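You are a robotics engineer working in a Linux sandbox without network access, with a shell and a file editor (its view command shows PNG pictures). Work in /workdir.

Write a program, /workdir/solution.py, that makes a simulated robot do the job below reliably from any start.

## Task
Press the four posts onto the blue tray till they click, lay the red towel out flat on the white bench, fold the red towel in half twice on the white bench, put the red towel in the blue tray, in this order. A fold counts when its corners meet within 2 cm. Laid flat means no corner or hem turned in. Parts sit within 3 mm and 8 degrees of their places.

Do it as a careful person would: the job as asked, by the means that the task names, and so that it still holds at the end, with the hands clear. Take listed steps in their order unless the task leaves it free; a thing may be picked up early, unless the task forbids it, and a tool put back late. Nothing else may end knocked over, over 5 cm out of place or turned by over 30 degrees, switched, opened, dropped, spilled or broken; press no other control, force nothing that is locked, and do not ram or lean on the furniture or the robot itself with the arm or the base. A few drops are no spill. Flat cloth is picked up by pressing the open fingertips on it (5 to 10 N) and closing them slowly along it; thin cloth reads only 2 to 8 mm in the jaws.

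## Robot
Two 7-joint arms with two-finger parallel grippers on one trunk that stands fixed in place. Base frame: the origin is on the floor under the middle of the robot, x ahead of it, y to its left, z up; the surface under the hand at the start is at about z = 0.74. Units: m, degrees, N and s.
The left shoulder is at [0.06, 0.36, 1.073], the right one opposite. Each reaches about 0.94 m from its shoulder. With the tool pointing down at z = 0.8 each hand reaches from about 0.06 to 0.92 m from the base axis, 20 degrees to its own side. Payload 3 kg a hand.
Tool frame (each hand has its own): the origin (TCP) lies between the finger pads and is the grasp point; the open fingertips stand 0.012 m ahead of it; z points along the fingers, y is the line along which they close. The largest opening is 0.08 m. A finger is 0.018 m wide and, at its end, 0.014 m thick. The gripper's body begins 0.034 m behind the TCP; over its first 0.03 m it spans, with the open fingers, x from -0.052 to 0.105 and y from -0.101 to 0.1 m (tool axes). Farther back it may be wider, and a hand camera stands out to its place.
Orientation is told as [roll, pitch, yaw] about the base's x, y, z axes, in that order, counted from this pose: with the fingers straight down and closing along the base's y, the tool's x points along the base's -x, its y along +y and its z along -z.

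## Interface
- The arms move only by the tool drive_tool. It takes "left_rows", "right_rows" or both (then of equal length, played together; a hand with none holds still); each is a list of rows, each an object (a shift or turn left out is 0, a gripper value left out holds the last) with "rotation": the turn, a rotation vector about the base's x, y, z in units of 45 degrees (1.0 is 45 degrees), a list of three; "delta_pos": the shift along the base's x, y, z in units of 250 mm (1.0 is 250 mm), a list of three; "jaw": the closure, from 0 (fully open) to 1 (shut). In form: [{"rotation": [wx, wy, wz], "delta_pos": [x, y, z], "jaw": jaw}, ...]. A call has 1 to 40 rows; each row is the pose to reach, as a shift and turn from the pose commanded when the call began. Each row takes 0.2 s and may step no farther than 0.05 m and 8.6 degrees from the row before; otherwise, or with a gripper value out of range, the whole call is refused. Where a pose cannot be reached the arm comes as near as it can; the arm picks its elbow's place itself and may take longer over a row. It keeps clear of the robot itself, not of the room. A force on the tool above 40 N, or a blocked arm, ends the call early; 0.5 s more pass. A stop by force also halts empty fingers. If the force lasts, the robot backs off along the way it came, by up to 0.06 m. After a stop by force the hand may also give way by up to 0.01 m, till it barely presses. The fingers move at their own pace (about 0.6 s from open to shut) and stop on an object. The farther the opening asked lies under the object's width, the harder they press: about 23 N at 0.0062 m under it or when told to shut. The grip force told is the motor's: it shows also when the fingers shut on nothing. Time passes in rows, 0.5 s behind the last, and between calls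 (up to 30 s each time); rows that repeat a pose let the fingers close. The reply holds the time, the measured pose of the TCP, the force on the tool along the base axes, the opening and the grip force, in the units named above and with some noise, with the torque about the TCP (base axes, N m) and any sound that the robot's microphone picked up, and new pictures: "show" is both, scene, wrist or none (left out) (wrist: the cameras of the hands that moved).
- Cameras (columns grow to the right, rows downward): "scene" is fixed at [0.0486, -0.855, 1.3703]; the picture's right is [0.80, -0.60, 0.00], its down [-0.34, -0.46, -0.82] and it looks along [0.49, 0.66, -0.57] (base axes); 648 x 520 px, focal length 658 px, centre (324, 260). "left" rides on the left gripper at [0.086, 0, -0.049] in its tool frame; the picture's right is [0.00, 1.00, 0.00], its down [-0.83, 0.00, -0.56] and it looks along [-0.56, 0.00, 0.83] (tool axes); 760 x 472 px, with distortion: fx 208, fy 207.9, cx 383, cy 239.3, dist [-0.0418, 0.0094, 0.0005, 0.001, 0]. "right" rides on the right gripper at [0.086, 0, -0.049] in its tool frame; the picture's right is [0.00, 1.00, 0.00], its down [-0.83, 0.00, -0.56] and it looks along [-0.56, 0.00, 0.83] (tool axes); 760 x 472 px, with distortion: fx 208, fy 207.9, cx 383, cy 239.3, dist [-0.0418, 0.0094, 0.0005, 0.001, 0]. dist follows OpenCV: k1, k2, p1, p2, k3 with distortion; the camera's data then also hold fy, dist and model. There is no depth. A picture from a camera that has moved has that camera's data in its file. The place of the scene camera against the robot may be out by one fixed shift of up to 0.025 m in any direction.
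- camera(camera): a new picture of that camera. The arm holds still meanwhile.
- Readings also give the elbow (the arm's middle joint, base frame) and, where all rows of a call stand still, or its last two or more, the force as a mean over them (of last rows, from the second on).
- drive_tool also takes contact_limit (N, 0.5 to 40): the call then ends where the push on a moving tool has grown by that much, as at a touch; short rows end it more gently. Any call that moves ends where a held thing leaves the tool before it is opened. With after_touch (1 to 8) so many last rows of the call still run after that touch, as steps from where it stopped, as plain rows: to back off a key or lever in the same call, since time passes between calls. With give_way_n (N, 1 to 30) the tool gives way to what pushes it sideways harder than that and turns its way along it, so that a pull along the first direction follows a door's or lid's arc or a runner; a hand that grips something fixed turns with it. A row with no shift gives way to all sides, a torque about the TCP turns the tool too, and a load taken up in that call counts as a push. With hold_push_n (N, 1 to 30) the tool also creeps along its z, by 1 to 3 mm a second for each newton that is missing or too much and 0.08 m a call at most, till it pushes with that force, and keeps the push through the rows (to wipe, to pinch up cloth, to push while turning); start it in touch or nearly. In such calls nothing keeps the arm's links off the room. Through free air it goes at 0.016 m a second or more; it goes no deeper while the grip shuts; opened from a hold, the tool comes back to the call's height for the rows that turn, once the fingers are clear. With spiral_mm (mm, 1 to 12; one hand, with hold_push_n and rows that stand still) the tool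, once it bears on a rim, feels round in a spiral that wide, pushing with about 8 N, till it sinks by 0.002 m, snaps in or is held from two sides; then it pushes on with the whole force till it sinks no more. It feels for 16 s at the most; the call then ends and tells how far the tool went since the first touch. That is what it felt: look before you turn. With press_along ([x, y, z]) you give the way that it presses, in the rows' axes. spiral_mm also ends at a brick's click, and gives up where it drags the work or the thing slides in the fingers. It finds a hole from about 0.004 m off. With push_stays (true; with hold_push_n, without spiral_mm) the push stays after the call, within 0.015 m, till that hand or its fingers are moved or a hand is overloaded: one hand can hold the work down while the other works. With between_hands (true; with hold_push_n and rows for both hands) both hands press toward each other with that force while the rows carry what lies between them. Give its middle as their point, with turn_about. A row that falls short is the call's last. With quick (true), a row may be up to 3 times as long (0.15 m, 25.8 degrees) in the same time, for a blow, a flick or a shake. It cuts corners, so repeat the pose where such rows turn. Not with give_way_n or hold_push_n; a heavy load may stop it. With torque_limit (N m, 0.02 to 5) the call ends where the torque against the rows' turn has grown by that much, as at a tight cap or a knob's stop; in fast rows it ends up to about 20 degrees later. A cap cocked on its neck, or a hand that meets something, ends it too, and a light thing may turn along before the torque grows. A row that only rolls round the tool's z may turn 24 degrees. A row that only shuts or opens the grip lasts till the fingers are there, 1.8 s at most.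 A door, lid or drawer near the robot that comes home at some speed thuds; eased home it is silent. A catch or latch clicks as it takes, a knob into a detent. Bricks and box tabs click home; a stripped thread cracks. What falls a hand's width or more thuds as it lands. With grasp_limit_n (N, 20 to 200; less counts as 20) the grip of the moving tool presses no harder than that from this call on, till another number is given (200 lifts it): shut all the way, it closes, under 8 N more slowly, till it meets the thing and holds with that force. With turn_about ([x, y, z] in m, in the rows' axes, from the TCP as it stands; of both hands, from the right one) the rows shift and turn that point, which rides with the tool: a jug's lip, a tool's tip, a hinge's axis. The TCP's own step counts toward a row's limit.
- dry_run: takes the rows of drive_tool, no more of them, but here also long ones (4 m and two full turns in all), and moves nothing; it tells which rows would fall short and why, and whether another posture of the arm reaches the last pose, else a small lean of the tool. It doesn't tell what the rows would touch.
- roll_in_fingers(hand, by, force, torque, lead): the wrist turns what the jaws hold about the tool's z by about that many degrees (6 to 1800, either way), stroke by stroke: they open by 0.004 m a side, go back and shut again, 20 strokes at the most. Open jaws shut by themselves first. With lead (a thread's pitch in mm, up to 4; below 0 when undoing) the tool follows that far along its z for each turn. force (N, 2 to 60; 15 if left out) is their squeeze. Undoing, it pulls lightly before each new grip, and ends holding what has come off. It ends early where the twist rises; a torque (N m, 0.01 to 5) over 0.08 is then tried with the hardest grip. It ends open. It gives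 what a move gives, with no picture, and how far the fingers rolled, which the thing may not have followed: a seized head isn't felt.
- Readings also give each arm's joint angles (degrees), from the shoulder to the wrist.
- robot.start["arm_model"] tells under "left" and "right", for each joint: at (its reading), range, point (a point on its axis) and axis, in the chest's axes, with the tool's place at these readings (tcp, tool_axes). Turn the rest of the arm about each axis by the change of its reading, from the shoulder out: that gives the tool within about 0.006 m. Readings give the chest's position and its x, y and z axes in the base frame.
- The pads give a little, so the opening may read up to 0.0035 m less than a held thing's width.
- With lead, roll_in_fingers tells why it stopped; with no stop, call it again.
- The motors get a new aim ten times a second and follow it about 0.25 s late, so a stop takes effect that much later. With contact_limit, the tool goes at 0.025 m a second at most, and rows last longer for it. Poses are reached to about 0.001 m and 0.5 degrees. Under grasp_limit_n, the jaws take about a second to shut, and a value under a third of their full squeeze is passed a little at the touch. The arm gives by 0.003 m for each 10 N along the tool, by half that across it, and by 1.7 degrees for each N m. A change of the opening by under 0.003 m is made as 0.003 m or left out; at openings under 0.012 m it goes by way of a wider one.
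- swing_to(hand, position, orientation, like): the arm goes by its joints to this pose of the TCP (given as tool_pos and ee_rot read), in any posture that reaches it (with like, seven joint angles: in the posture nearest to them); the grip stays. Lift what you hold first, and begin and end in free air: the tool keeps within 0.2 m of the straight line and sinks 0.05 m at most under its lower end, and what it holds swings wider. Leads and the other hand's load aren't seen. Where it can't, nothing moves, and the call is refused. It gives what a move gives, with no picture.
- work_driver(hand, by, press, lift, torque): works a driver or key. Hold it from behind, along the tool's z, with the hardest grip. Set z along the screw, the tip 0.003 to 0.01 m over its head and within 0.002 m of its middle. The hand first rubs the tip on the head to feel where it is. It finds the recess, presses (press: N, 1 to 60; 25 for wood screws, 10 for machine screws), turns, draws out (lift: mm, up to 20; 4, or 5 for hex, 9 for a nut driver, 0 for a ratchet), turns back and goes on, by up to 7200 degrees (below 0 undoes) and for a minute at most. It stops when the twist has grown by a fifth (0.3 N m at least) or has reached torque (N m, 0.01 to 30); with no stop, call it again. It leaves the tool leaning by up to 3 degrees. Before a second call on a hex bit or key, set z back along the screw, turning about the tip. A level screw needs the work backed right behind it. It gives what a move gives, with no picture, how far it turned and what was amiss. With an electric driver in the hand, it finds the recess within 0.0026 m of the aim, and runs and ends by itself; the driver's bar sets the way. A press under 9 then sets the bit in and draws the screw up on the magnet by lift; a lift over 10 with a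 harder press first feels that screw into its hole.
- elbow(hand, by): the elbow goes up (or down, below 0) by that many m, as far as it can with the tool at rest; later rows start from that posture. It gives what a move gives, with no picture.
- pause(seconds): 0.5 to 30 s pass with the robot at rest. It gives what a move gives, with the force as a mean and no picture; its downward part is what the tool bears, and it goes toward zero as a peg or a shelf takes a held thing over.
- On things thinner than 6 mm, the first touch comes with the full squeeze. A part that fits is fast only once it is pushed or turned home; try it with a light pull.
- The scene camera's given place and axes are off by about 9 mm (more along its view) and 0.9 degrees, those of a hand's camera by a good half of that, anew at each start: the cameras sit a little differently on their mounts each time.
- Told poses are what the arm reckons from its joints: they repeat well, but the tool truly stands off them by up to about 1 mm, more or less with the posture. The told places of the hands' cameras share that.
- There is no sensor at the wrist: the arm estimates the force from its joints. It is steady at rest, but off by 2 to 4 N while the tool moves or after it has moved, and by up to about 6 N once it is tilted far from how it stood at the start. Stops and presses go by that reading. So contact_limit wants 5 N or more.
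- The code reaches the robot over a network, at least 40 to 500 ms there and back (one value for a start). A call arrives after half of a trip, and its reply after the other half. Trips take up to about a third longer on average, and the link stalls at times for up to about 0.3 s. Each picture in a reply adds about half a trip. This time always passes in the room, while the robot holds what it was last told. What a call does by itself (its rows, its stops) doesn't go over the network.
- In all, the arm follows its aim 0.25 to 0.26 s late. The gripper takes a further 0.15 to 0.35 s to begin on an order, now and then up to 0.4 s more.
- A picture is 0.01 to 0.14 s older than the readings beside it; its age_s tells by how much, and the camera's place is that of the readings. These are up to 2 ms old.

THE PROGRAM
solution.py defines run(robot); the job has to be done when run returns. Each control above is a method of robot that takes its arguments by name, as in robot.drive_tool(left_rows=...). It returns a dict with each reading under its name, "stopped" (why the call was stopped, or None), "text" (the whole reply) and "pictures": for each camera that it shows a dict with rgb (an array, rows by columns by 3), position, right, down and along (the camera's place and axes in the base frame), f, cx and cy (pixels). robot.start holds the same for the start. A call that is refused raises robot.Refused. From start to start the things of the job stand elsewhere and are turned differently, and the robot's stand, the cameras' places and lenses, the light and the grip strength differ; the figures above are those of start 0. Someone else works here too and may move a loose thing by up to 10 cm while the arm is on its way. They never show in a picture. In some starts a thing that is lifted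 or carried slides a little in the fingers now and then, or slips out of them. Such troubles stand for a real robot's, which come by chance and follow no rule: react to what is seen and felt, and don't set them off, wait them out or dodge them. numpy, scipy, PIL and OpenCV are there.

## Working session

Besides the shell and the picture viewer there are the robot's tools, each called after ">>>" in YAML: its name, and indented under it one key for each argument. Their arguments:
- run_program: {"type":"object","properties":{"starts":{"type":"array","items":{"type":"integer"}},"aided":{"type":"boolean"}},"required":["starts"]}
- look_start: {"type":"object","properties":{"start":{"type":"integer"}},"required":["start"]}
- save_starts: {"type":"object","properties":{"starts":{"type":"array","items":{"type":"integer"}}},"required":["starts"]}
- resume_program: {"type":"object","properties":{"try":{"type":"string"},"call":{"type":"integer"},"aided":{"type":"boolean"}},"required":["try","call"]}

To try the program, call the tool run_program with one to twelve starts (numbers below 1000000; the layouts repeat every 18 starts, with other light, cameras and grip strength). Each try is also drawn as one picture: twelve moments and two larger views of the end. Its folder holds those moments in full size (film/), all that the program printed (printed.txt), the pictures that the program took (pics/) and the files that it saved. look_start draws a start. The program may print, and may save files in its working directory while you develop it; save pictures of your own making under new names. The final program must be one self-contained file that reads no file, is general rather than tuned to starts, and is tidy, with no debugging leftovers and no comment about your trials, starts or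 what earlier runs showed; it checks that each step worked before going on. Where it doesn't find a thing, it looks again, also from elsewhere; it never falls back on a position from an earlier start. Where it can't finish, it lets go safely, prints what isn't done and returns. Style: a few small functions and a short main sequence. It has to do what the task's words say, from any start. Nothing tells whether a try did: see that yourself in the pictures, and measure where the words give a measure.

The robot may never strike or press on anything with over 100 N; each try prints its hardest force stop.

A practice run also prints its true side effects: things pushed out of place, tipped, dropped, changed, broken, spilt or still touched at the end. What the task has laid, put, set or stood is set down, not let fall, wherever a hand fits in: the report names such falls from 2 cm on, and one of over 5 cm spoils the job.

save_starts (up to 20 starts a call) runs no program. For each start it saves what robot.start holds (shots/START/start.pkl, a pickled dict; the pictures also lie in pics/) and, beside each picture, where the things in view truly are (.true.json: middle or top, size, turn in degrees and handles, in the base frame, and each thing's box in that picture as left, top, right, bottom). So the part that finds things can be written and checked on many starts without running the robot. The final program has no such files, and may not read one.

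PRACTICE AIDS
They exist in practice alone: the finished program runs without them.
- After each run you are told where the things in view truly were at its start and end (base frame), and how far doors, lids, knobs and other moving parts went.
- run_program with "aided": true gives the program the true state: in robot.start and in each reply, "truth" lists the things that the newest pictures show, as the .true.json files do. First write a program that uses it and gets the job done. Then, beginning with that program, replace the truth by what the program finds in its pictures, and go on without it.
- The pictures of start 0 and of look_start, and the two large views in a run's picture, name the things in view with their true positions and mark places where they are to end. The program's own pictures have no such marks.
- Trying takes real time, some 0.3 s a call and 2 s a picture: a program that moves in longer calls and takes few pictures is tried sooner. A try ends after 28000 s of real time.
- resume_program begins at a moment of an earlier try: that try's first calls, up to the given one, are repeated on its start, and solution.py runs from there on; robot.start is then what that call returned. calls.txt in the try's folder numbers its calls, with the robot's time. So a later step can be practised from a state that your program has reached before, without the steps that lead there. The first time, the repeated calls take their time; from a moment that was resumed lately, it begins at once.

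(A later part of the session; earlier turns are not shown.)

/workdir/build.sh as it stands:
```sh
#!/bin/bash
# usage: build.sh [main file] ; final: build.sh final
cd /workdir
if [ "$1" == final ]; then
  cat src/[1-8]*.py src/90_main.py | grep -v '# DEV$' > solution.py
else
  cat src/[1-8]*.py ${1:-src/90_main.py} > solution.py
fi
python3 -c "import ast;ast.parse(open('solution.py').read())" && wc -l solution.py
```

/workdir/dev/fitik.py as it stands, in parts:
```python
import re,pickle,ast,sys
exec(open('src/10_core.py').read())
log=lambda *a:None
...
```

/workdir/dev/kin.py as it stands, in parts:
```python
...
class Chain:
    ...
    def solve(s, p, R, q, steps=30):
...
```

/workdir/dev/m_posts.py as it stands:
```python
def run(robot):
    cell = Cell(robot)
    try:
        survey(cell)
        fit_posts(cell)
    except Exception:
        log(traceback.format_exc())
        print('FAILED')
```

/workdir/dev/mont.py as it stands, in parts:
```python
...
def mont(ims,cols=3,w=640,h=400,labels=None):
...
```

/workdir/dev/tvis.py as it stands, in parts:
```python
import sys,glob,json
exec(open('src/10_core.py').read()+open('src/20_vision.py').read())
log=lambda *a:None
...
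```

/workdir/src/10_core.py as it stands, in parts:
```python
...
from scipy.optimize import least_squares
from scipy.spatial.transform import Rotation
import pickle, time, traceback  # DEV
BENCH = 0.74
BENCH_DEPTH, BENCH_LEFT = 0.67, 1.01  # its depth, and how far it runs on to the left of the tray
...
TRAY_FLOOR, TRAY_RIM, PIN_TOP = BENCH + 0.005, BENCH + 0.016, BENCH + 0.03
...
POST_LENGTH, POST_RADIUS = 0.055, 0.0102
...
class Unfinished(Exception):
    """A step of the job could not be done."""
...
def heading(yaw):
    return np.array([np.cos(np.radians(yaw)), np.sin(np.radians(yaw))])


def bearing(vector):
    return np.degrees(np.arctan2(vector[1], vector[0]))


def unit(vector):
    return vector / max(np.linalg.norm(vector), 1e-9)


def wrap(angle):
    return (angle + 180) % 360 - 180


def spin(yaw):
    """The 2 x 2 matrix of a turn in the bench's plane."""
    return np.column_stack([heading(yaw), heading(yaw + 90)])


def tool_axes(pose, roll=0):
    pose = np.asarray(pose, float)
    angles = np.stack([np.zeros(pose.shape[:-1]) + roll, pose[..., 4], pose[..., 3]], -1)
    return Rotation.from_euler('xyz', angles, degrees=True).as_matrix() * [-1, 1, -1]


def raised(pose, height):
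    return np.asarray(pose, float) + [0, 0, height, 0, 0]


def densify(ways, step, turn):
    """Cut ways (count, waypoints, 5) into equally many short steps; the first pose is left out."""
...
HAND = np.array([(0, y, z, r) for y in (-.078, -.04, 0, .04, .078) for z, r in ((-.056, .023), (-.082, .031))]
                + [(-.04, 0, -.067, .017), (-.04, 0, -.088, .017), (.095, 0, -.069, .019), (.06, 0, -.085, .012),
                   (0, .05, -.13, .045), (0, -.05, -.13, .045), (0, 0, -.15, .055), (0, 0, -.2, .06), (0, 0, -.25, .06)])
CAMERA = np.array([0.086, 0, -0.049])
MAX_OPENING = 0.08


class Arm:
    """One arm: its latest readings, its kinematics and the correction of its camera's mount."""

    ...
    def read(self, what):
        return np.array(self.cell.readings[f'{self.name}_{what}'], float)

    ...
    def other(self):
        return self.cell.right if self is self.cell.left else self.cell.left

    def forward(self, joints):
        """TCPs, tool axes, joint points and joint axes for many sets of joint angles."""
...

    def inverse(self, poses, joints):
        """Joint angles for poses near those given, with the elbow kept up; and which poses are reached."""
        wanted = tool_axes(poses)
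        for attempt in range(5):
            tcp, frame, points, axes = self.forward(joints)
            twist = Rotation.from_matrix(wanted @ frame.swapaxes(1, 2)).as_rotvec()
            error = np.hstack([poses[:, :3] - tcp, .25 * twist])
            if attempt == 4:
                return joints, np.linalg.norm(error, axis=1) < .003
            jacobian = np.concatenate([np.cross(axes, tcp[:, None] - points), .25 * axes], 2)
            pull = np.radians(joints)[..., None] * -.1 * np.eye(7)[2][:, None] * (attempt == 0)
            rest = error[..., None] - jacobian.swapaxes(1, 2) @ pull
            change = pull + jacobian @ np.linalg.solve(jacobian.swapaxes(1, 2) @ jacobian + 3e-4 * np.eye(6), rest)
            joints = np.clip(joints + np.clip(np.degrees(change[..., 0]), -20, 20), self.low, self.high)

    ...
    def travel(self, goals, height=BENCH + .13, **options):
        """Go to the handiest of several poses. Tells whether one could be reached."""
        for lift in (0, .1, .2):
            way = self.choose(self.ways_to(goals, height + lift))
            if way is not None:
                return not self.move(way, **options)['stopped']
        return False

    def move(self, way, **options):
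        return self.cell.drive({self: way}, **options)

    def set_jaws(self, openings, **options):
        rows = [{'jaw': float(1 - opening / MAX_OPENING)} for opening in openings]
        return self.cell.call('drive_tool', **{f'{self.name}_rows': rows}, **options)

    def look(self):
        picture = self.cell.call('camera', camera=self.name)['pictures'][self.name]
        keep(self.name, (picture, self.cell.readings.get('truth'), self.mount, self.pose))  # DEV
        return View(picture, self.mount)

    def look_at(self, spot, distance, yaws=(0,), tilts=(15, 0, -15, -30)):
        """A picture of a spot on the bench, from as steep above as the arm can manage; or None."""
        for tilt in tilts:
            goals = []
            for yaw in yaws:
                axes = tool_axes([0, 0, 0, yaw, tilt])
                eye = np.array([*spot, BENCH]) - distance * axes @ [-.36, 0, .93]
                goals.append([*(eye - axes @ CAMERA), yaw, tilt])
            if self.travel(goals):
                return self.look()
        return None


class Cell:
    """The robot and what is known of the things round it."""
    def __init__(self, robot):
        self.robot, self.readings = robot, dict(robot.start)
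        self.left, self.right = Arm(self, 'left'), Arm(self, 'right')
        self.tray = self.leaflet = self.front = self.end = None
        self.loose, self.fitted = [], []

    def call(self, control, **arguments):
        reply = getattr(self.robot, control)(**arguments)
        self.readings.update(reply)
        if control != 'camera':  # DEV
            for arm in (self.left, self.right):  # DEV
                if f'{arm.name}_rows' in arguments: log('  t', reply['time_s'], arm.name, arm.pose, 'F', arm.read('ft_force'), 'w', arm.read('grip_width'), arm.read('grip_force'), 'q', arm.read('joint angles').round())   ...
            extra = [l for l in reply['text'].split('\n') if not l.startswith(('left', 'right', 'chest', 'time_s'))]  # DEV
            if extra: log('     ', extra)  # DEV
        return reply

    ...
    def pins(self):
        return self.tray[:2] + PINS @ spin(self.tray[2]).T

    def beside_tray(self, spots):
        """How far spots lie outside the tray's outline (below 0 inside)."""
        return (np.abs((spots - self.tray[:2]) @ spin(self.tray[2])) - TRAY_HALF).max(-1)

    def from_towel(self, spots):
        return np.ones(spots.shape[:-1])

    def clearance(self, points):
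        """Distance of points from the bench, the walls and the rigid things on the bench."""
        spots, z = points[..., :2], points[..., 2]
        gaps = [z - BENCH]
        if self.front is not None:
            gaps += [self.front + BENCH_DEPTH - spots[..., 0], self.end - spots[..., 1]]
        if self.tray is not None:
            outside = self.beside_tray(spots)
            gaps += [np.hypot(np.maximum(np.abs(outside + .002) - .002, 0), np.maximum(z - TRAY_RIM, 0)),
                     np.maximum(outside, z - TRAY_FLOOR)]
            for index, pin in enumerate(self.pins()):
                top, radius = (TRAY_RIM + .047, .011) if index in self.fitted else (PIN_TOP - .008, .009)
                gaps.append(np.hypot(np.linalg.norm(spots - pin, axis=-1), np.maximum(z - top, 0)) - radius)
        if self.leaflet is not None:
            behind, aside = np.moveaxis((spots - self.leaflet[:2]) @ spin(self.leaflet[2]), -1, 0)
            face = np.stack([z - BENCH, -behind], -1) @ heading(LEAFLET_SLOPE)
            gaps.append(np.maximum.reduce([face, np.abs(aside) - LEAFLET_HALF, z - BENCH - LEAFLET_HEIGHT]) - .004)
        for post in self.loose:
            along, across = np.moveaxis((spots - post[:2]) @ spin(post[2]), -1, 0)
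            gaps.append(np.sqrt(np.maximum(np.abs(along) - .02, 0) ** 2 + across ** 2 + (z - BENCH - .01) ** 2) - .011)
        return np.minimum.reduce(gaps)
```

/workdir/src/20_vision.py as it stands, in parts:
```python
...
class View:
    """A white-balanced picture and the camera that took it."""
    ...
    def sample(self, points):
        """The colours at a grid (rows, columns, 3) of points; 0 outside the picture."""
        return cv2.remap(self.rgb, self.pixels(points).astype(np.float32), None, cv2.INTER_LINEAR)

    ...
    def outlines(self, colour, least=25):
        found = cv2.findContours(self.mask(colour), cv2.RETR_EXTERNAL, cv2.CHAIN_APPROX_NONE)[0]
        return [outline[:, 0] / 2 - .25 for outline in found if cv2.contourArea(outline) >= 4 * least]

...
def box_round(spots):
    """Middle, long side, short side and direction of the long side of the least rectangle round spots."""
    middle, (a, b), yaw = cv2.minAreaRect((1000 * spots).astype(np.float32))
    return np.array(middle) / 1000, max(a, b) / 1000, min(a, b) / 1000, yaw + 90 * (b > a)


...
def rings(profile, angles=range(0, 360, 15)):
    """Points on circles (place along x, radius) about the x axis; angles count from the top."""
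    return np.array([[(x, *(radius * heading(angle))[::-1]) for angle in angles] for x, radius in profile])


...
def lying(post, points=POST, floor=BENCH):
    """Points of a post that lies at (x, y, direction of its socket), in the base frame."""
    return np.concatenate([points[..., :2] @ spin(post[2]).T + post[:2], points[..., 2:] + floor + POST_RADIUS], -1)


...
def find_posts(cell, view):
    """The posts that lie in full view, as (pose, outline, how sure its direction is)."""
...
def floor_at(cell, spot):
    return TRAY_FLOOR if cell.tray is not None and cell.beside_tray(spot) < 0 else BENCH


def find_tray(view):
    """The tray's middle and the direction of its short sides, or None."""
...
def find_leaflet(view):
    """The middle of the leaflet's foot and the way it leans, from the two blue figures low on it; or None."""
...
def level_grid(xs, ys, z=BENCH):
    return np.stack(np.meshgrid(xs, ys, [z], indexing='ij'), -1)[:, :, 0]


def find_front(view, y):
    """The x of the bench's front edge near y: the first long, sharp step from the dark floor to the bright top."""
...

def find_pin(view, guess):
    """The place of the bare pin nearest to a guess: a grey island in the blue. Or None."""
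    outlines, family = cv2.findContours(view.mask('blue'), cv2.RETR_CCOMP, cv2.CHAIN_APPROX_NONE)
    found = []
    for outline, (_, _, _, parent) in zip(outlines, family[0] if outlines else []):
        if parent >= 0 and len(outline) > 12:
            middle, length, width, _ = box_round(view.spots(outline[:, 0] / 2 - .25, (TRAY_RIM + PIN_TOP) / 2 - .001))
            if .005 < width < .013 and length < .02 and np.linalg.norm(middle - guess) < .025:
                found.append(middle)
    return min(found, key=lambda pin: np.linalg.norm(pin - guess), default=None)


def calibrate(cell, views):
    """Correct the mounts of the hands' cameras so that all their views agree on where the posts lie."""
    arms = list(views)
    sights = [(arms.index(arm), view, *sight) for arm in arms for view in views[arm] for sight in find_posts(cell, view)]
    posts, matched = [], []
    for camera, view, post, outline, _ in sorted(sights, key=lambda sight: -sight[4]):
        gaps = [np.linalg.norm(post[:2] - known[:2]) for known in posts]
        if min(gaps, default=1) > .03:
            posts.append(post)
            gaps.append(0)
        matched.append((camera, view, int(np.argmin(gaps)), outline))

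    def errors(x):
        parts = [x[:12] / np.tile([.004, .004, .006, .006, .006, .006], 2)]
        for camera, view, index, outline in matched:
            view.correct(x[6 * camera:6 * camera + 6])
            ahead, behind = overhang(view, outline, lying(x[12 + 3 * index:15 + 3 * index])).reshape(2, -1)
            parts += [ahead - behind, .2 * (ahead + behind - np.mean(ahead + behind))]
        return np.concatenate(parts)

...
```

```bash
cd /workdir && python3 - <<'EOF'
s=open('src/10_core.py').read()
a=s.index("    def inverse(self, poses, joints):"); b=s.index("    def move(self, way, **options):")
s=s[:a]+'''    def inverse(self, poses, joints, rounds=4):
        """Joint angles that reach the poses by the least change from those given; and which poses are reached."""
        wanted = tool_axes(poses)
        for left in range(rounds, -1, -1):
            tcp, frame, points, axes = self.forward(joints)
            twist = Rotation.from_matrix(wanted @ frame.swapaxes(1, 2)).as_rotvec()
            error = np.hstack([poses[:, :3] - tcp, .25 * twist])
            if not left:
                return joints, np.linalg.norm(error, axis=1) < .002
            jacobian = np.concatenate([np.cross(axes, tcp[:, None] - points), .25 * axes], 2)
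            change = jacobian @ np.linalg.solve(jacobian.swapaxes(1, 2) @ jacobian + 2e-4 * np.eye(6), error[..., None])
            change = np.degrees(change[..., 0])
            joints = np.clip(joints + change / np.maximum(1, np.abs(change).max(1)[:, None] / 25), self.low, self.high)

    def spheres(self, joints, opening):
        """Centres and radii of spheres round the fingers, the hand and the forearm."""
        fingers = [(0, side * (opening / 2 + out), z, r) for side in (-1, 1)
                   for out, z, r in ((.007, .001, .009), (.012, -.02, .012))]
        hand = np.vstack([fingers, HAND])
        tcp, frame, points, axes = self.forward(joints)
        wrist, elbow, across = points[:, 5], points[:, 3], .07 * axes[:, 5]
        links = [wrist, wrist + across, wrist - across, .7 * wrist + .3 * elbow, .35 * wrist + .65 * elbow, elbow]
        centres = np.hstack([tcp[:, None] + hand[:, :3] @ frame.swapaxes(1, 2), np.stack(links, 1)])
        return centres, np.r_[hand[:, 3], .085, .075, .075, .1, .09, .11]

    def discomfort(self, joints, opening, margin=.001, alone=False):
        """How near postures come to things and to the joints' limits: infinite where the arm would touch."""
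        centres, radii = self.spheres(joints, opening)
        gaps = self.cell.clearance(centres) - radii
        if not alone:
            others, sizes = self.other.spheres(self.other.read('joint angles')[None], MAX_OPENING)
            gaps = np.minimum(gaps, (np.linalg.norm(centres[:, :, None] - others, axis=3) - sizes).min(2) - radii - .02)
        slack = np.minimum(joints - self.low, self.high - joints).min(1)
        strain = np.maximum(0, 1 - slack / 25) + np.maximum(0, np.abs(joints[:, 2]) / 40 - .5)
        strain += np.maximum(0, 1 - gaps[:, 4:14].min(1) / .03) + 2 * np.maximum(0, 1 - gaps[:, 18:].min(1) / .05)
        return np.where(gaps.min(1) > margin, strain, np.inf)

    def rate(self, ways, joints, opening=MAX_OPENING, alone=False):
        """The worst discomfort along each way, begun in its own posture; infinite where the arm can't follow."""
        costs, joints = np.zeros(len(ways)), joints.copy()
        for poses in densify(ways, .04, 12).swapaxes(0, 1):
            alive = np.isfinite(costs)
            if alive.any():
                joints[alive], reached = self.inverse(poses[alive], joints[alive])
                here = np.where(reached, self.discomfort(joints[alive], opening, alone=alone), np.inf)
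                costs[alive] = np.maximum(costs[alive], here)
        return costs

    def rate_swings(self, postures):
        """The cost of going by the joints from the present posture to each of others."""
        start, costs = self.read('joint angles'), np.zeros(len(postures))
        ends = self.forward(np.vstack([start, postures]))[0]
        for part in np.arange(.1, .95, .1):
            joints = start + part * (postures - start)
            tcp = self.forward(joints)[0]
            astray = np.linalg.norm(tcp - (1 - part) * ends[0] - part * ends[1:], axis=1) > .18
            astray |= tcp[:, 2] < np.minimum(ends[0, 2], ends[1:, 2]) - .04
            costs[astray | np.isinf(self.discomfort(joints, MAX_OPENING, margin=.02))] = np.inf
        return costs + np.abs(postures - start).max(1) / 200

    def plan(self, ways, extra=0, swing=True, **options):
        """Postures in which to begin some of the ways, as (cost, posture, way), the best first."""
        ways = np.array([[way[0], *way] for way in ways], float)
        extra = np.repeat(np.zeros(len(ways)) + extra, len(POSTURES))
        ways, seeds = np.repeat(ways, len(POSTURES), 0), np.tile(POSTURES, (len(ways), 1))
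        seeds[:, 0] -= self.side * bearing((ways[:, 0, :2] - self.shoulder).T)
        postures, reached = self.inverse(ways[:, 0], seeds, rounds=20)
        costs = np.where(reached, extra, np.inf)
        if reached.any():
            costs[reached] += self.rate(ways[reached], postures[reached], **options)
        good = np.isfinite(costs)
        if good.any() and swing:
            costs[good] += self.rate_swings(postures[good])
        log('plan', self.name, len(ways), reached.sum(), good.sum(), np.isfinite(costs).sum(), costs.min(), 'q', postures[costs.argmin()].round())  # DEV
        return [(costs[k], postures[k], ways[k, 1:]) for k in np.argsort(costs)[:4] if np.isfinite(costs[k])]

    def swing(self, ways, **options):
        """Swing to the first pose of the handiest of several ways, and return that way; or None."""
        plans = self.plan(ways, **options)
        if not plans and self.plan(ways, swing=False, **options) and self.pose[2] < 1:
            self.park()
            plans = self.plan(ways, **options)
        for _, posture, way in plans:
            try:
                reply = self.cell.call('swing_to', hand=self.name, position=way[0, :3].tolist(), like=posture.tolist(),
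                                       orientation=[0.0, float(way[0, 4]), float(wrap(way[0, 3]))])
            except self.cell.robot.Refused as e:  # DEV
                log('REFUSED', e); continue  # DEV
            except self.cell.robot.Refused:
                continue
            self.yaw = way[0, 3]
            return None if reply['stopped'] else way
        return None

    def park(self):
        """Take the hand up and to its own side of the work."""
        y = self.cell.tray[1] + (.72 if self.side > 0 else -.05)
        if np.linalg.norm(self.pose[:3] - [.42, y, 1.05]) < .01:
            return
        for _ in range(3):
            if self.plan([[(.42, y, 1.05, 0, 15)]]) and self.swing([[(.42, y, 1.05, 0, 15)]]) is not None:
                return
            self.move([self.pose + [*(.04 * unit(self.shoulder - self.pose[:2])), .06, 0, 0]])
        raise Unfinished(f'the {self.name} hand could not be moved aside')

'''+s[b:]
s=s.replace('''        for tilt in tilts:
            goals = []
            for yaw in yaws:
                axes = tool_axes([0, 0, 0, yaw, tilt])
                eye = np.array([*spot, BENCH]) - distance * axes @ [-.36, 0, .93]
                goals.append([*(eye - axes @ CAMERA), yaw, tilt])
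            if self.travel(goals):
                return self.look()
        return None
''','''        ways, extra = [], []
        for yaw, tilt in itertools.product(yaws, tilts):
            axes = tool_axes([0, 0, 0, yaw, tilt])
            eye = np.array([*spot, BENCH]) - distance * axes @ [-.36, 0, .93]
            ways.append([(*(eye - axes @ CAMERA), yaw, tilt)])
            extra.append((tilts[0] - tilt) / 15)
        return None if self.swing(ways, extra=extra) is None else self.look()
''')
s=s.replace("MAX_OPENING = 0.08\n","""MAX_OPENING = 0.08
# Postures from which the search for joint angles sets out.
POSTURES = np.array([(-swivel, 25, swivel, 110, twist, 50, roll) for swivel, twist in ((0, 0), (30, -60), (-30, 60), (0, 80), (0, -80))
                     for roll in (-150, -45, 60)], float)
""")
s=s.replace("""                if f'{arm.name}_rows' in arguments: log(""","""                if f'{arm.name}_rows' in arguments or arguments.get('hand') == arm.name: log(""")
s=s.replace("""    def from_towel(self, spots):
        return np.ones(spots.shape[:-1])
""","""    def from_heap(self, spots):
        return self.heap.query(spots)[0] if self.heap else np.ones(spots.shape[:-1])
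""")
s=s.replace("self.tray = self.leaflet = self.front = self.end = None","self.tray = self.leaflet = self.heap = self.front = self.end = None")
s=s.replace("""        gaps = [z - BENCH]
""","""        gaps = [z - BENCH, np.hypot(self.from_heap(spots), np.maximum(z - BENCH - .02, 0))]
""")
s=s.replace("from scipy.spatial.transform import Rotation","from scipy.spatial import cKDTree\nfrom scipy.spatial.transform import Rotation")
open('src/10_core.py','w').write(s)

s=open('src/20_vision.py').read()
a=s.index("def find_pin("); b=s.index("def calibrate(")
s=s[:a]+'''def find_pin(view, guess):
    """The place of the bare pin near a guess: grey, on a blue boss. Or None."""
    steps = np.arange(-.03, .0301, .0005)
    r, _, b = np.moveaxis(view.sample(level_grid(guess[0] + steps, guess[1] + steps, TRAY_RIM)), -1, 0)
    blue = np.clip((b - r) / (b + 1) / .4, 0, 1).astype(np.float32)
    offsets = level_grid(steps[34:-34], steps[34:-34])[..., :2]
    top = (guess - view.eye[:2]) * (PIN_TOP - TRAY_RIM) / (view.eye[2] - PIN_TOP)
    from_pin = np.min([np.linalg.norm(offsets - part * top, axis=-1) for part in np.linspace(0, .9, 6)], 0)
    pin, boss = from_pin < .004, (from_pin > .005) & (np.linalg.norm(offsets, axis=-1) < .0085)
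    match = cv2.matchTemplate(blue, (boss / boss.sum() - pin / pin.sum()).astype(np.float32), cv2.TM_CCORR)
    log('pin match', match.max())  # DEV
    return guess + steps[26:-26][list(np.unravel_index(match.argmax(), match.shape))] if match.max() > .55 else None


def still_there(view, post, floor):
    """Whether a post fills the place in the picture where it is expected."""
    core = rings([(x, .6 * POST_RADIUS) for x in np.linspace(-.021, .023, 9)], (-90, 0, 90))
    r, g, b = np.moveaxis(view.sample(lying(post, core, floor)), -1, 0)
    return np.mean((g - b > .3 * g) & (g > .62 * r)) > .9


def find_heap(cell, view):
    """The spots that the crumpled towel covers, as a tree to search; or None."""
    spots = level_grid(cell.front + np.arange(0, BENCH_DEPTH, .004), np.arange(cell.tray[1], cell.end, .004), BENCH + .015)
    r, g, _ = np.moveaxis(view.sample(spots), -1, 0)
    red = cv2.morphologyEx(((r > 1.6 * g) & (r > 20)).astype(np.uint8), cv2.MORPH_OPEN, np.ones((2, 2)))
    red = cv2.morphologyEx(red, cv2.MORPH_CLOSE, np.ones((7, 7))) > 0
    return cKDTree(spots[red][:, :2]) if red.any() else None


'''+s[b:]
open('src/20_vision.py','w').write(s)
EOF
cat > src/30_posts.py <<'EOF'
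# ---------------------------------------------------------------- looking round

def first(things):
    return next((thing for thing in things if thing is not None), None)


def overviews(arm, ys):
    """Pictures from high over the front of the bench, taken as they are asked for."""
    for y in ys:
        if arm.swing([[(.42, y, 1.08, 0, 15)]]) is not None:
            yield arm.look()


def locate_tray(cell):
    """Look for the tray with the right hand, from over its last place and then from elsewhere."""
    for view in overviews(cell.right, np.array([0, .15, -.15, .3]) + (-.3 if cell.tray is None else cell.tray[1])):
        tray, cell.leaflet = find_tray(view), first([find_leaflet(view), cell.leaflet])
        if tray is not None:
            if cell.tray is not None:
                tray[2] = cell.tray[2] + wrap(2 * (tray[2] - cell.tray[2])) / 2
            cell.tray = tray
            log('tray', tray, 'leaflet', cell.leaflet)  # DEV
            return view
    raise Unfinished('the tray was not found')


def survey(cell):
    """Find the tray, the leaflet and the bench's edge, and correct both cameras on the posts."""
    views = [View(cell.robot.start['pictures'][name]) for name in ('right', 'left', 'scene')]
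    cell.tray, cell.leaflet = first(map(find_tray, views)), first(map(find_leaflet, views[:2]))
    if cell.tray is not None:
        cell.left.park()
    view = locate_tray(cell)
    if cell.leaflet is None:
        closer = (cell.right.look_at(cell.tray[:2] + [.2, y], .4) for y in (.1, 0))
        cell.leaflet = first(map(find_leaflet, filter(None, closer)))
    cell.front, cell.end = find_front(view, cell.tray[1] + .2), cell.tray[1] + BENCH_LEFT
    x, y = np.mean([post[:2] for post, _, _ in find_posts(cell, view)] or [cell.tray[:2] + [0, .3]], 0)
    views = {}
    for arm in (cell.left, cell.right):
        arm.other.park()
        views[arm] = list(overviews(arm, [y + .1 * arm.side]))
        for yaw, tilt, z in ((-60, 10, .92), (60, 10, .92), (0, 30, 1.0)):
            ways = [[(*([min(x, reach), y] + .03 * heading(yaw)), z, yaw, tilt)] for reach in (.62, .55, .48)]
            if arm.swing(ways, extra=[0, 1, 2]) is not None:
                views[arm].append(arm.look())
    cell.loose = calibrate(cell, views)
    cell.heap = first(find_heap(cell, view) for view in views[cell.left])
    locate_tray(cell)


# ---------------------------------------------------------------- the posts

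# A lying post is taken with the hand leaning toward its socket; a quarter turn then stands it on the socket.
PICK_TILT, FIT_TILT = -27, 63
GRIP_HEIGHT, GRIP_BACK, POST_OPENING = 0.0165, 0.0065, 0.042
AXIS_OFFSET, SOCKET_DROP = GRIP_HEIGHT - POST_RADIUS, GRIP_BACK + POST_LENGTH / 2
ANY_GRIP = list(itertools.product((10, -10, -27, 30), (0, 180)))


def way_down(pose):
    return [raised(pose, height) for height in (.15, .07, 0)]


def way_to_post(cell, post, tilt=PICK_TILT, flip=0):
    spot = post[:2] - GRIP_BACK * heading(post[2])
    return way_down([*spot, floor_at(cell, post[:2]) + GRIP_HEIGHT, post[2] + flip, tilt])


def holds_post(arm):
    return .0155 < arm.read('grip_width') < .0235


def pick_post(cell, arm, post, grips):
    """Take a post by one of the grips (tilt, flip). Returns the pose of the grip, or None."""
    way = arm.swing([way_to_post(cell, post, *grip) for grip in grips], opening=POST_OPENING)
    if way is None:
        return None
    arm.move(way[1:2], opening=POST_OPENING)
    if still_there(arm.look(), post, floor_at(cell, post[:2])):
        arm.move([raised(way[2], .028)])
        if not arm.move(way[2:], contact_limit=12)['stopped']:
            arm.set_jaws([0, 0])
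        if not holds_post(arm):
            arm.set_jaws([POST_OPENING])
    arm.move(way[:1], speed=.15)
    return way[2] if holds_post(arm) else None


def lay_post_down(cell, arm, tilt, flip):
    """Lay the held post on a free spot, turned so that the right hand can take it well."""
    spots = level_grid(cell.front + np.arange(.08, .3, .04), cell.tray[1] + np.arange(.1, .7, .04))[..., :2].reshape(-1, 2)
    room = np.min([cell.beside_tray(spots), cell.from_heap(spots),
                   *(np.linalg.norm(spots - post[:2], axis=1) for post in cell.loose)], 0)
    for spot in spots[np.argsort(.1 * np.linalg.norm(spots - cell.right.shoulder, axis=1) - np.minimum(room, .09))[:12]]:
        posts = [np.array([*spot, yaw]) for yaw in range(0, 360, 30)]
        handy = cell.right.plan([way_to_post(cell, post) for post in posts], swing=False, opening=POST_OPENING, alone=True)
        ways = [way_to_post(cell, np.array([*spot, way[0, 3]]), tilt, flip) for _, _, way in handy]
        way = arm.swing(ways, opening=POST_OPENING) if ways else None
        if way is not None:
            arm.move([raised(way[2], .03)])
            arm.move(way[2:], contact_limit=8)
            arm.set_jaws([.03, POST_OPENING])
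            arm.move(way[:1])
            return
    raise Unfinished('there is no room to lay a post down')


def move_post_nearer(cell, post):
    """Bring a post that the right hand can't take for fitting to where it can, with either hand."""
    for arm in (cell.right, cell.left):
        if arm.plan([way_to_post(cell, post, *grip) for grip in ANY_GRIP], swing=False, opening=POST_OPENING, alone=True):
            arm.other.park()
            grip = pick_post(cell, arm, post, ANY_GRIP)
            if grip is not None:
                lay_post_down(cell, arm, grip[4], grip[3] - post[2])
            cell.left.park()
            return True
    return False


def held_offset(arm, view):
    """Where the post stands from the TCP when the hand leans for fitting; None unless it shows round end up."""
    pose = arm.pose
    top = pose[2] + POST_LENGTH - SOCKET_DROP - .006
    for outline in view.outlines('yellow', 600):
        middle, length, width, _ = box_round(view.spots(outline, top))
        if np.linalg.norm(middle - pose[:2]) < .02:
            log('held', (middle - pose[:2]) @ spin(pose[3]), length, width)  # DEV
            return middle - pose[:2]
    return None


def press_post(cell, index):
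    """Press the post in the right hand onto a pin. Tells whether it clicked home."""
    arm, pin, ways = cell.right, cell.pins()[index], []
    for yaw in range(0, 360, 10):
        seat = np.array([*(pin + AXIS_OFFSET * heading(yaw)), TRAY_RIM + SOCKET_DROP, yaw, FIT_TILT])
        beside = seat + [*(.045 * heading(yaw)), .04, 0, 0]
        ways.append([raised(beside, .1), beside, raised(seat, .04), seat])
    way = arm.swing(ways, opening=.034)
    if way is None:
        return False
    arm.move(way[1:2])
    view = arm.look()
    pin, offset = find_pin(view, pin), held_offset(arm, view)
    log('pin', pin, cell.pins()[index])  # DEV
    if pin is not None and offset is not None and holds_post(arm):
        seat = np.array([*(pin - offset), *way[-1, 2:]])
        arm.move([raised(seat, .04), raised(seat, .022)], speed=.1)
        arm.move([raised(seat, .006)], speed=.02, contact_limit=8)
        reply = cell.call('drive_tool', right_rows=[{}] * 5, hold_push_n=25, spiral_mm=5, press_along=[0, 0, -1])
        log('press', {k: v for k, v in reply.items() if not k.startswith(('left', 'right', 'chest', 'text', 'pictures', 'truth'))})  # DEV
        arm.set_jaws([.034, .034])
        arm.move([raised(arm.pose, .045), way[0]], speed=.12)
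        arm.look()
        return True
    arm.move(way[:1])
    return False


def look_for_posts(cell, middle):
    """Look at the loose posts afresh from close above, and from further round if some are missing."""
    sights = []
    for shift, distance in (((0, 0), .26), ((0, 0), .36), ((.1, -.2), .36), ((-.1, .15), .36), ((.1, .15), .36)):
        view = cell.right.look_at(middle + shift, distance, yaws=(-30, 0, 30))
        sights += find_posts(cell, view) if view else []
        cell.loose = []
        for post, _, _ in sorted(sights, key=lambda sight: -sight[2]):
            if all(np.linalg.norm(post[:2] - known[:2]) > .018 for known in cell.loose):
                cell.loose.append(post)
        if len(cell.loose) + len(cell.fitted) >= 4:
            break
    log('posts', np.array(cell.loose))  # DEV


def fit_next_post(cell):
    """Fit the nearest post that can be taken to the farthest bare pin, or make one handier. Tells if one was fitted."""
    arm, posts = cell.right, sorted(cell.loose, key=lambda post: np.linalg.norm(post[:2] - cell.right.shoulder))
    for post in posts:
        cell.loose = [other for other in posts if other is not post]
        if arm.plan([way_to_post(cell, post)], swing=False, opening=POST_OPENING):
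            break
    else:
        for post in posts:
            cell.loose = [other for other in posts if other is not post]
            if move_post_nearer(cell, post):
                break
        return False
    if pick_post(cell, arm, post, [(PICK_TILT, 0)]) is None:
        return False
    index = max(set(range(4)) - set(cell.fitted), key=lambda index: np.linalg.norm(cell.pins()[index] - arm.shoulder))
    for _ in range(2):
        if holds_post(arm) and press_post(cell, index):
            cell.fitted.append(index)
            return True
        locate_tray(cell)
    if holds_post(arm):
        lay_post_down(cell, arm, PICK_TILT, 0)
    return False


def fit_posts(cell):
    """Press the four posts home."""
    for _ in range(14):
        middle = np.mean([post[:2] for post in cell.loose] or [cell.tray[:2] + [0, .25]], 0)
        if not fit_next_post(cell):
            look_for_posts(cell, middle)
        if len(cell.fitted) == 4:
            return
    raise Unfinished(f'{4 - len(cell.fitted)} of the posts could not be fitted')


EOF
./build.sh dev/m_posts.py
cat > dev/off.py <<'EOF'
import glob,json,sys
exec(''.join(open(f).read() for f in sorted(glob.glob('/workdir/src/[1-8]*.py'))))
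np.set_printoptions(precision=4,suppress=True,linewidth=200)
log=lambda *a: print(*a) if VERB[0] else None
VERB=[0]
def tr(st,name):
    for c in ('scene','right','left'):
        T=[t for t in json.load(open(f'/workdir/shots/{st%18}/pics/000_{c}.true.json'))['things'] if t['name']==name]
        if T: return T
class Rb: pass
def mkcell(st):
    r=Rb(); r.start=pickle.load(open(f'/workdir/shots/{st%18}/start.pkl','rb')); c=Cell(r)
    T=tr(st,'blue tray')[0]; c.tray=np.array([*T['centre'][:2],T['yaw']]); B=tr(st,'white bench')[0]['top']
    c.front=B[0]-.338; c.end=c.tray[1]+BENCH_LEFT
    L=tr(st,'leaflet'); c.leaflet=np.array([L[0]['centre'][0]-.095,L[0]['centre'][1],L[0]['yaw']+90]) if L else None
    return c
def load(f):
    p=pickle.load(open(f,'rb')); v=View(p[0],p[2]); v.truth=p[1]; v.pose=p[3]; return v
EOF
cat > dev/t1.py <<'EOF'
exec(open('/workdir/dev/off.py').read())
VERB[0]=1
c=mkcell(1); print(c.pins())
for f in sorted(glob.glob('runs/005_start1/p*.pkl'))[10:]:
    v=load(f)
    if v.pose[4]>50: print(f,find_pin(v,np.array([.7876,-.1163])))
for f,p in (('runs/005_start3/p015_right.pkl',[0.4863,-0.1097,97.1]),('runs/005_start3/p011_right.pkl',[0.527,-0.072,103]),('runs/005_start0/p011_right.pkl',[0.5008,-0.1759,227.46])):
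    print([still_there(load(f),np.array(p)+[dx,dy,0],BENCH) for dx,dy in ((0,0),(.002,0),(-.002,0),(0,.002),(0,-.002),(.006,0),(0,.006),(0,-.006),(0,.012),(0,-.012))])
VERB[0]=0
for st in range(18):
    c=mkcell(st); a=c.right; t=time.time()
    c.heap=first(find_heap(c,View(c.robot.start['pictures'][n])) for n in ('left','right'))
    P=[np.array([*t['centre'][:2],t['yaw']+180]) for t in tr(st,'yellow post')]
    out=[]
    for p in P:
        c.loose=[o for o in P if o is not p]
        pl=a.plan([way_to_post(c,p)],swing=False,opening=POST_OPENING,alone=True)
        out.append('%.1f'%pl[0][0] if pl else ''.join(x.name[0] for x in (c.right,c.left) if x.plan([way_to_post(c,p,*g) for g in ANY_GRIP],swing=False,opening=POST_OPENING,alone=True)) or 'NONE')
    c.loose=[]; out.append('|')
    for i in sorted(range(4),key=lambda i:-np.linalg.norm(c.pins()[i]-a.shoulder)):
        pin=c.pins()[i]; ways=[]
        for yaw in range(0, 360, 10):
            seat = np.array([*(pin + AXIS_OFFSET * heading(yaw)), TRAY_RIM + SOCKET_DROP, yaw, FIT_TILT])
            beside = seat + [*(.045 * heading(yaw)), .04, 0, 0]
            ways.append([raised(beside, .1), beside, raised(seat, .04), seat])
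        pl=a.plan(ways,swing=False,opening=.034,alone=True); c.fitted.append(i)
        out.append('%.1f'%pl[0][0] if pl else 'NONE')
    print(st,out,'%.1fs'%(time.time()-t))
EOF
python3 dev/t1.py
```

```text
778 solution.py
[[ 0.4794 -0.107 ]
 [ 0.7886 -0.1178]
 [ 0.7806 -0.347 ]
 [ 0.4714 -0.3362]]
pin match 0.57049304
runs/005_start1/p012_right.pkl [ 0.7881 -0.1158]
pin match 0.52941245
runs/005_start1/p020_right.pkl None
pin match 0.50847054
runs/005_start1/p025_right.pkl None
pin match 0.5396509
runs/005_start1/p029_right.pkl None
pin match 0.39251897
runs/005_start1/p033_right.pkl None
[np.True_, np.True_, np.True_, np.True_, np.True_, np.False_, np.True_, np.True_, np.True_, np.True_]
[np.False_, np.False_, np.False_, np.False_, np.False_, np.False_, np.False_, np.False_, np.False_, np.False_]
[np.True_, np.True_, np.True_, np.True_, np.True_, np.False_, np.True_, np.False_, np.False_, np.False_]
0 ['0.1', '0.6', '2.2', 'rl', '|', '0.0', '0.0', '0.0', '0.0'] 1.1s
1 ['rl', '1.1', '0.0', '1.0', '|', '0.0', '0.0', '0.0', '0.0'] 1.1s
2 ['l', '0.6', '0.0', '0.1', '|', '0.0', '0.0', '0.0', '0.0'] 1.1s
3 ['1.4', '0.2', 'rl', 'rl', '|', '0.0', '0.0', '0.0', '0.0'] 1.3s
4 ['0.1', 'rl', '0.5', '0.5', '|', '0.0', '0.0', '0.0', '0.0'] 1.1s
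5 ['0.9', '1.0', '2.0', '0.0', '|', '0.0', '0.0', '0.0', '0.1'] 1.1s
6 ['rl', '0.0', '0.0', 'rl', '|', '0.0', '0.0', '0.0', '0.0'] 1.3s
7 ['0.1', '0.0', '0.3', '0.3', '|', '0.0', '0.0', '0.0', '0.0'] 1.0s
8 ['rl', '0.8', '0.2', '0.9', '|', '0.0', '0.0', '0.0', '0.0'] 1.1s
9 ['rl', '1.1', 'rl', 'rl', '|', '0.0', '0.0', '0.0', '0.0'] 1.4s
10 ['l', 'rl', '0.7', '0.0', '|', '0.0', '0.0', '0.0', '0.0'] 1.1s
11 ['0.2', 'rl', '1.2', '0.4', '|', '0.0', '0.0', '0.0', '0.0'] 1.1s
12 ['0.2', '0.2', 'rl', '0.2', '|', '0.0', '0.0', '0.0', '0.0'] 1.1s
13 ['0.0', '1.3', '0.0', '1.5', '|', '0.0', '0.0', '0.0', '0.0'] 1.0s
14 ['0.3', '0.4', '1.0', '0.2', '|', '0.0', '0.0', '0.0', '0.0'] 1.0s
15 ['0.0', '1.4', '0.5', '0.0', '|', '0.0', '0.0', '0.0', '0.0'] 1.0s
16 ['rl', '0.8', 'l', 'rl', '|', '0.0', '0.0', '0.0', '0.0'] 1.3s
17 ['0.0', '0.6', '0.8', '0.2', '|', '0.0', '0.0', '0.0', '0.0'] 1.1s
```

```bash
cd /workdir && cat > dev/t2.py <<'EOF'
exec(open('/workdir/dev/off.py').read())
sys.path.insert(0,'dev'); from mont import mont
ims=[]
def show(view,guess):
    steps = np.arange(-.03, .0301, .0005)
    s=view.sample(level_grid(guess[0] + steps, guess[1] + steps, TRAY_RIM)); r,g,b=np.moveaxis(s,-1,0)
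    blue = np.clip((b - r) / (b + 1) / .4, 0, 1)
    ims.append(np.clip(s[...,::-1]*1.3,0,255).astype(np.uint8)); ims.append(np.dstack([blue*255]*3).astype(np.uint8))
for f in sorted(glob.glob('runs/005_start1/p*.pkl'))[10:]:
    v=load(f)
    if v.pose[4]>50: show(v,np.array([.7876,-.1163]))
for st in (0,2,4,5,7):
    x=np.load(f'runs/004_start{st}/mount.npy'); c=mkcell(st)
    for f in sorted(glob.glob(f'runs/004_start{st}/p*pin.pkl'))[:2]:
        v=View(pickle.load(open(f,'rb'))[0],x[6:]); g=min(c.pins(),key=lambda p:np.linalg.norm(p-v.eye[:2])); show(v,g); VERB[0]=1; print(find_pin(v,g),g)
cv2.imwrite('v/a.png',mont(ims,8,240,240))
EOF
python3 dev/t2.py
```

```text
Traceback (most recent call last):
  File "/workdir/dev/t2.py", line 15, in <module>
    v=View(pickle.load(open(f,'rb'))[0],x[6:]); g=min(c.pins(),key=lambda p:np.linalg.norm(p-v.eye[:2])); show(v,g); VERB[0]=1; print(find_pin(v,g),g)
  File "<string>", line 348, in __init__
  File "<string>", line 354, in correct
  File "scipy/spatial/transform/_rotation.pyx", line 1280, in scipy.spatial.transform._rotation.Rotation.from_rotvec
ValueError: Expected `rot_vec` to have shape (3,) or (N, 3), got (21,)
```

View /workdir/v/a.png

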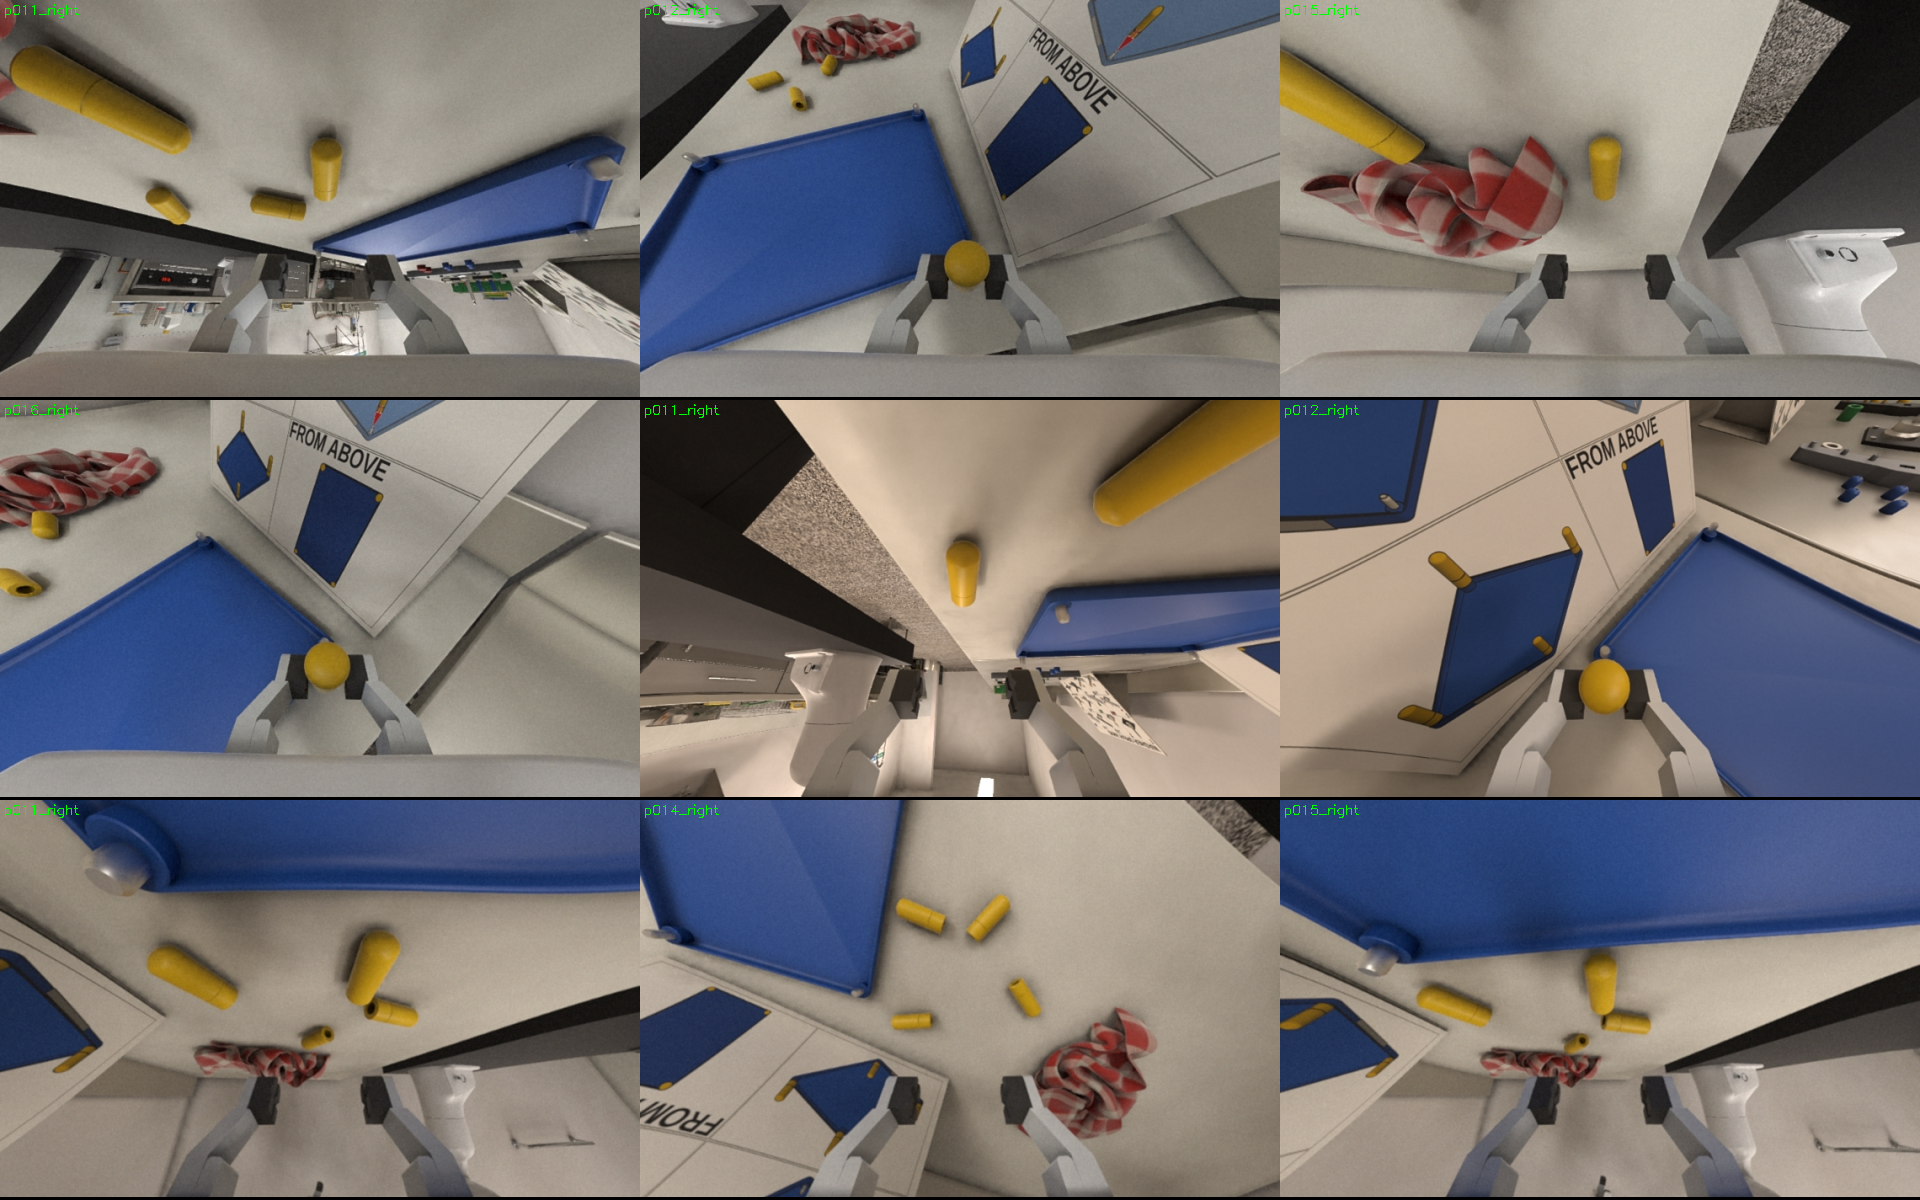

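```bash
cd /workdir && sed -i 's/x\[6:\]/x[6:12]/' dev/t2.py && python3 dev/t2.py
```

```text
pin match 0.72671014
[ 0.3776 -0.5575] [ 0.3761 -0.5585]
pin match 0.6782495
[ 0.3413 -0.3314] [ 0.3403 -0.3319]
pin match 0.69172955
[0.3288 0.136 ] [0.3283 0.136 ]
pin match 0.7577619
[ 0.3328 -0.0934] [ 0.3323 -0.0934]
pin match 0.71788335
[ 0.4804 -0.343 ] [ 0.4794 -0.3415]
pin match 0.70323974
[ 0.4946 -0.0345] [ 0.4956 -0.0325]
pin match 0.77618957
[ 0.3368 -0.1157] [ 0.3343 -0.1172]
pin match 0.7080883
[ 0.2759 -0.3368] [ 0.2749 -0.3388]
pin match 0.75417686
[ 0.5654 -0.363 ] [ 0.5634 -0.363 ]
pin match 0.7305248
[ 0.5549 -0.1343] [ 0.5554 -0.1338]
```

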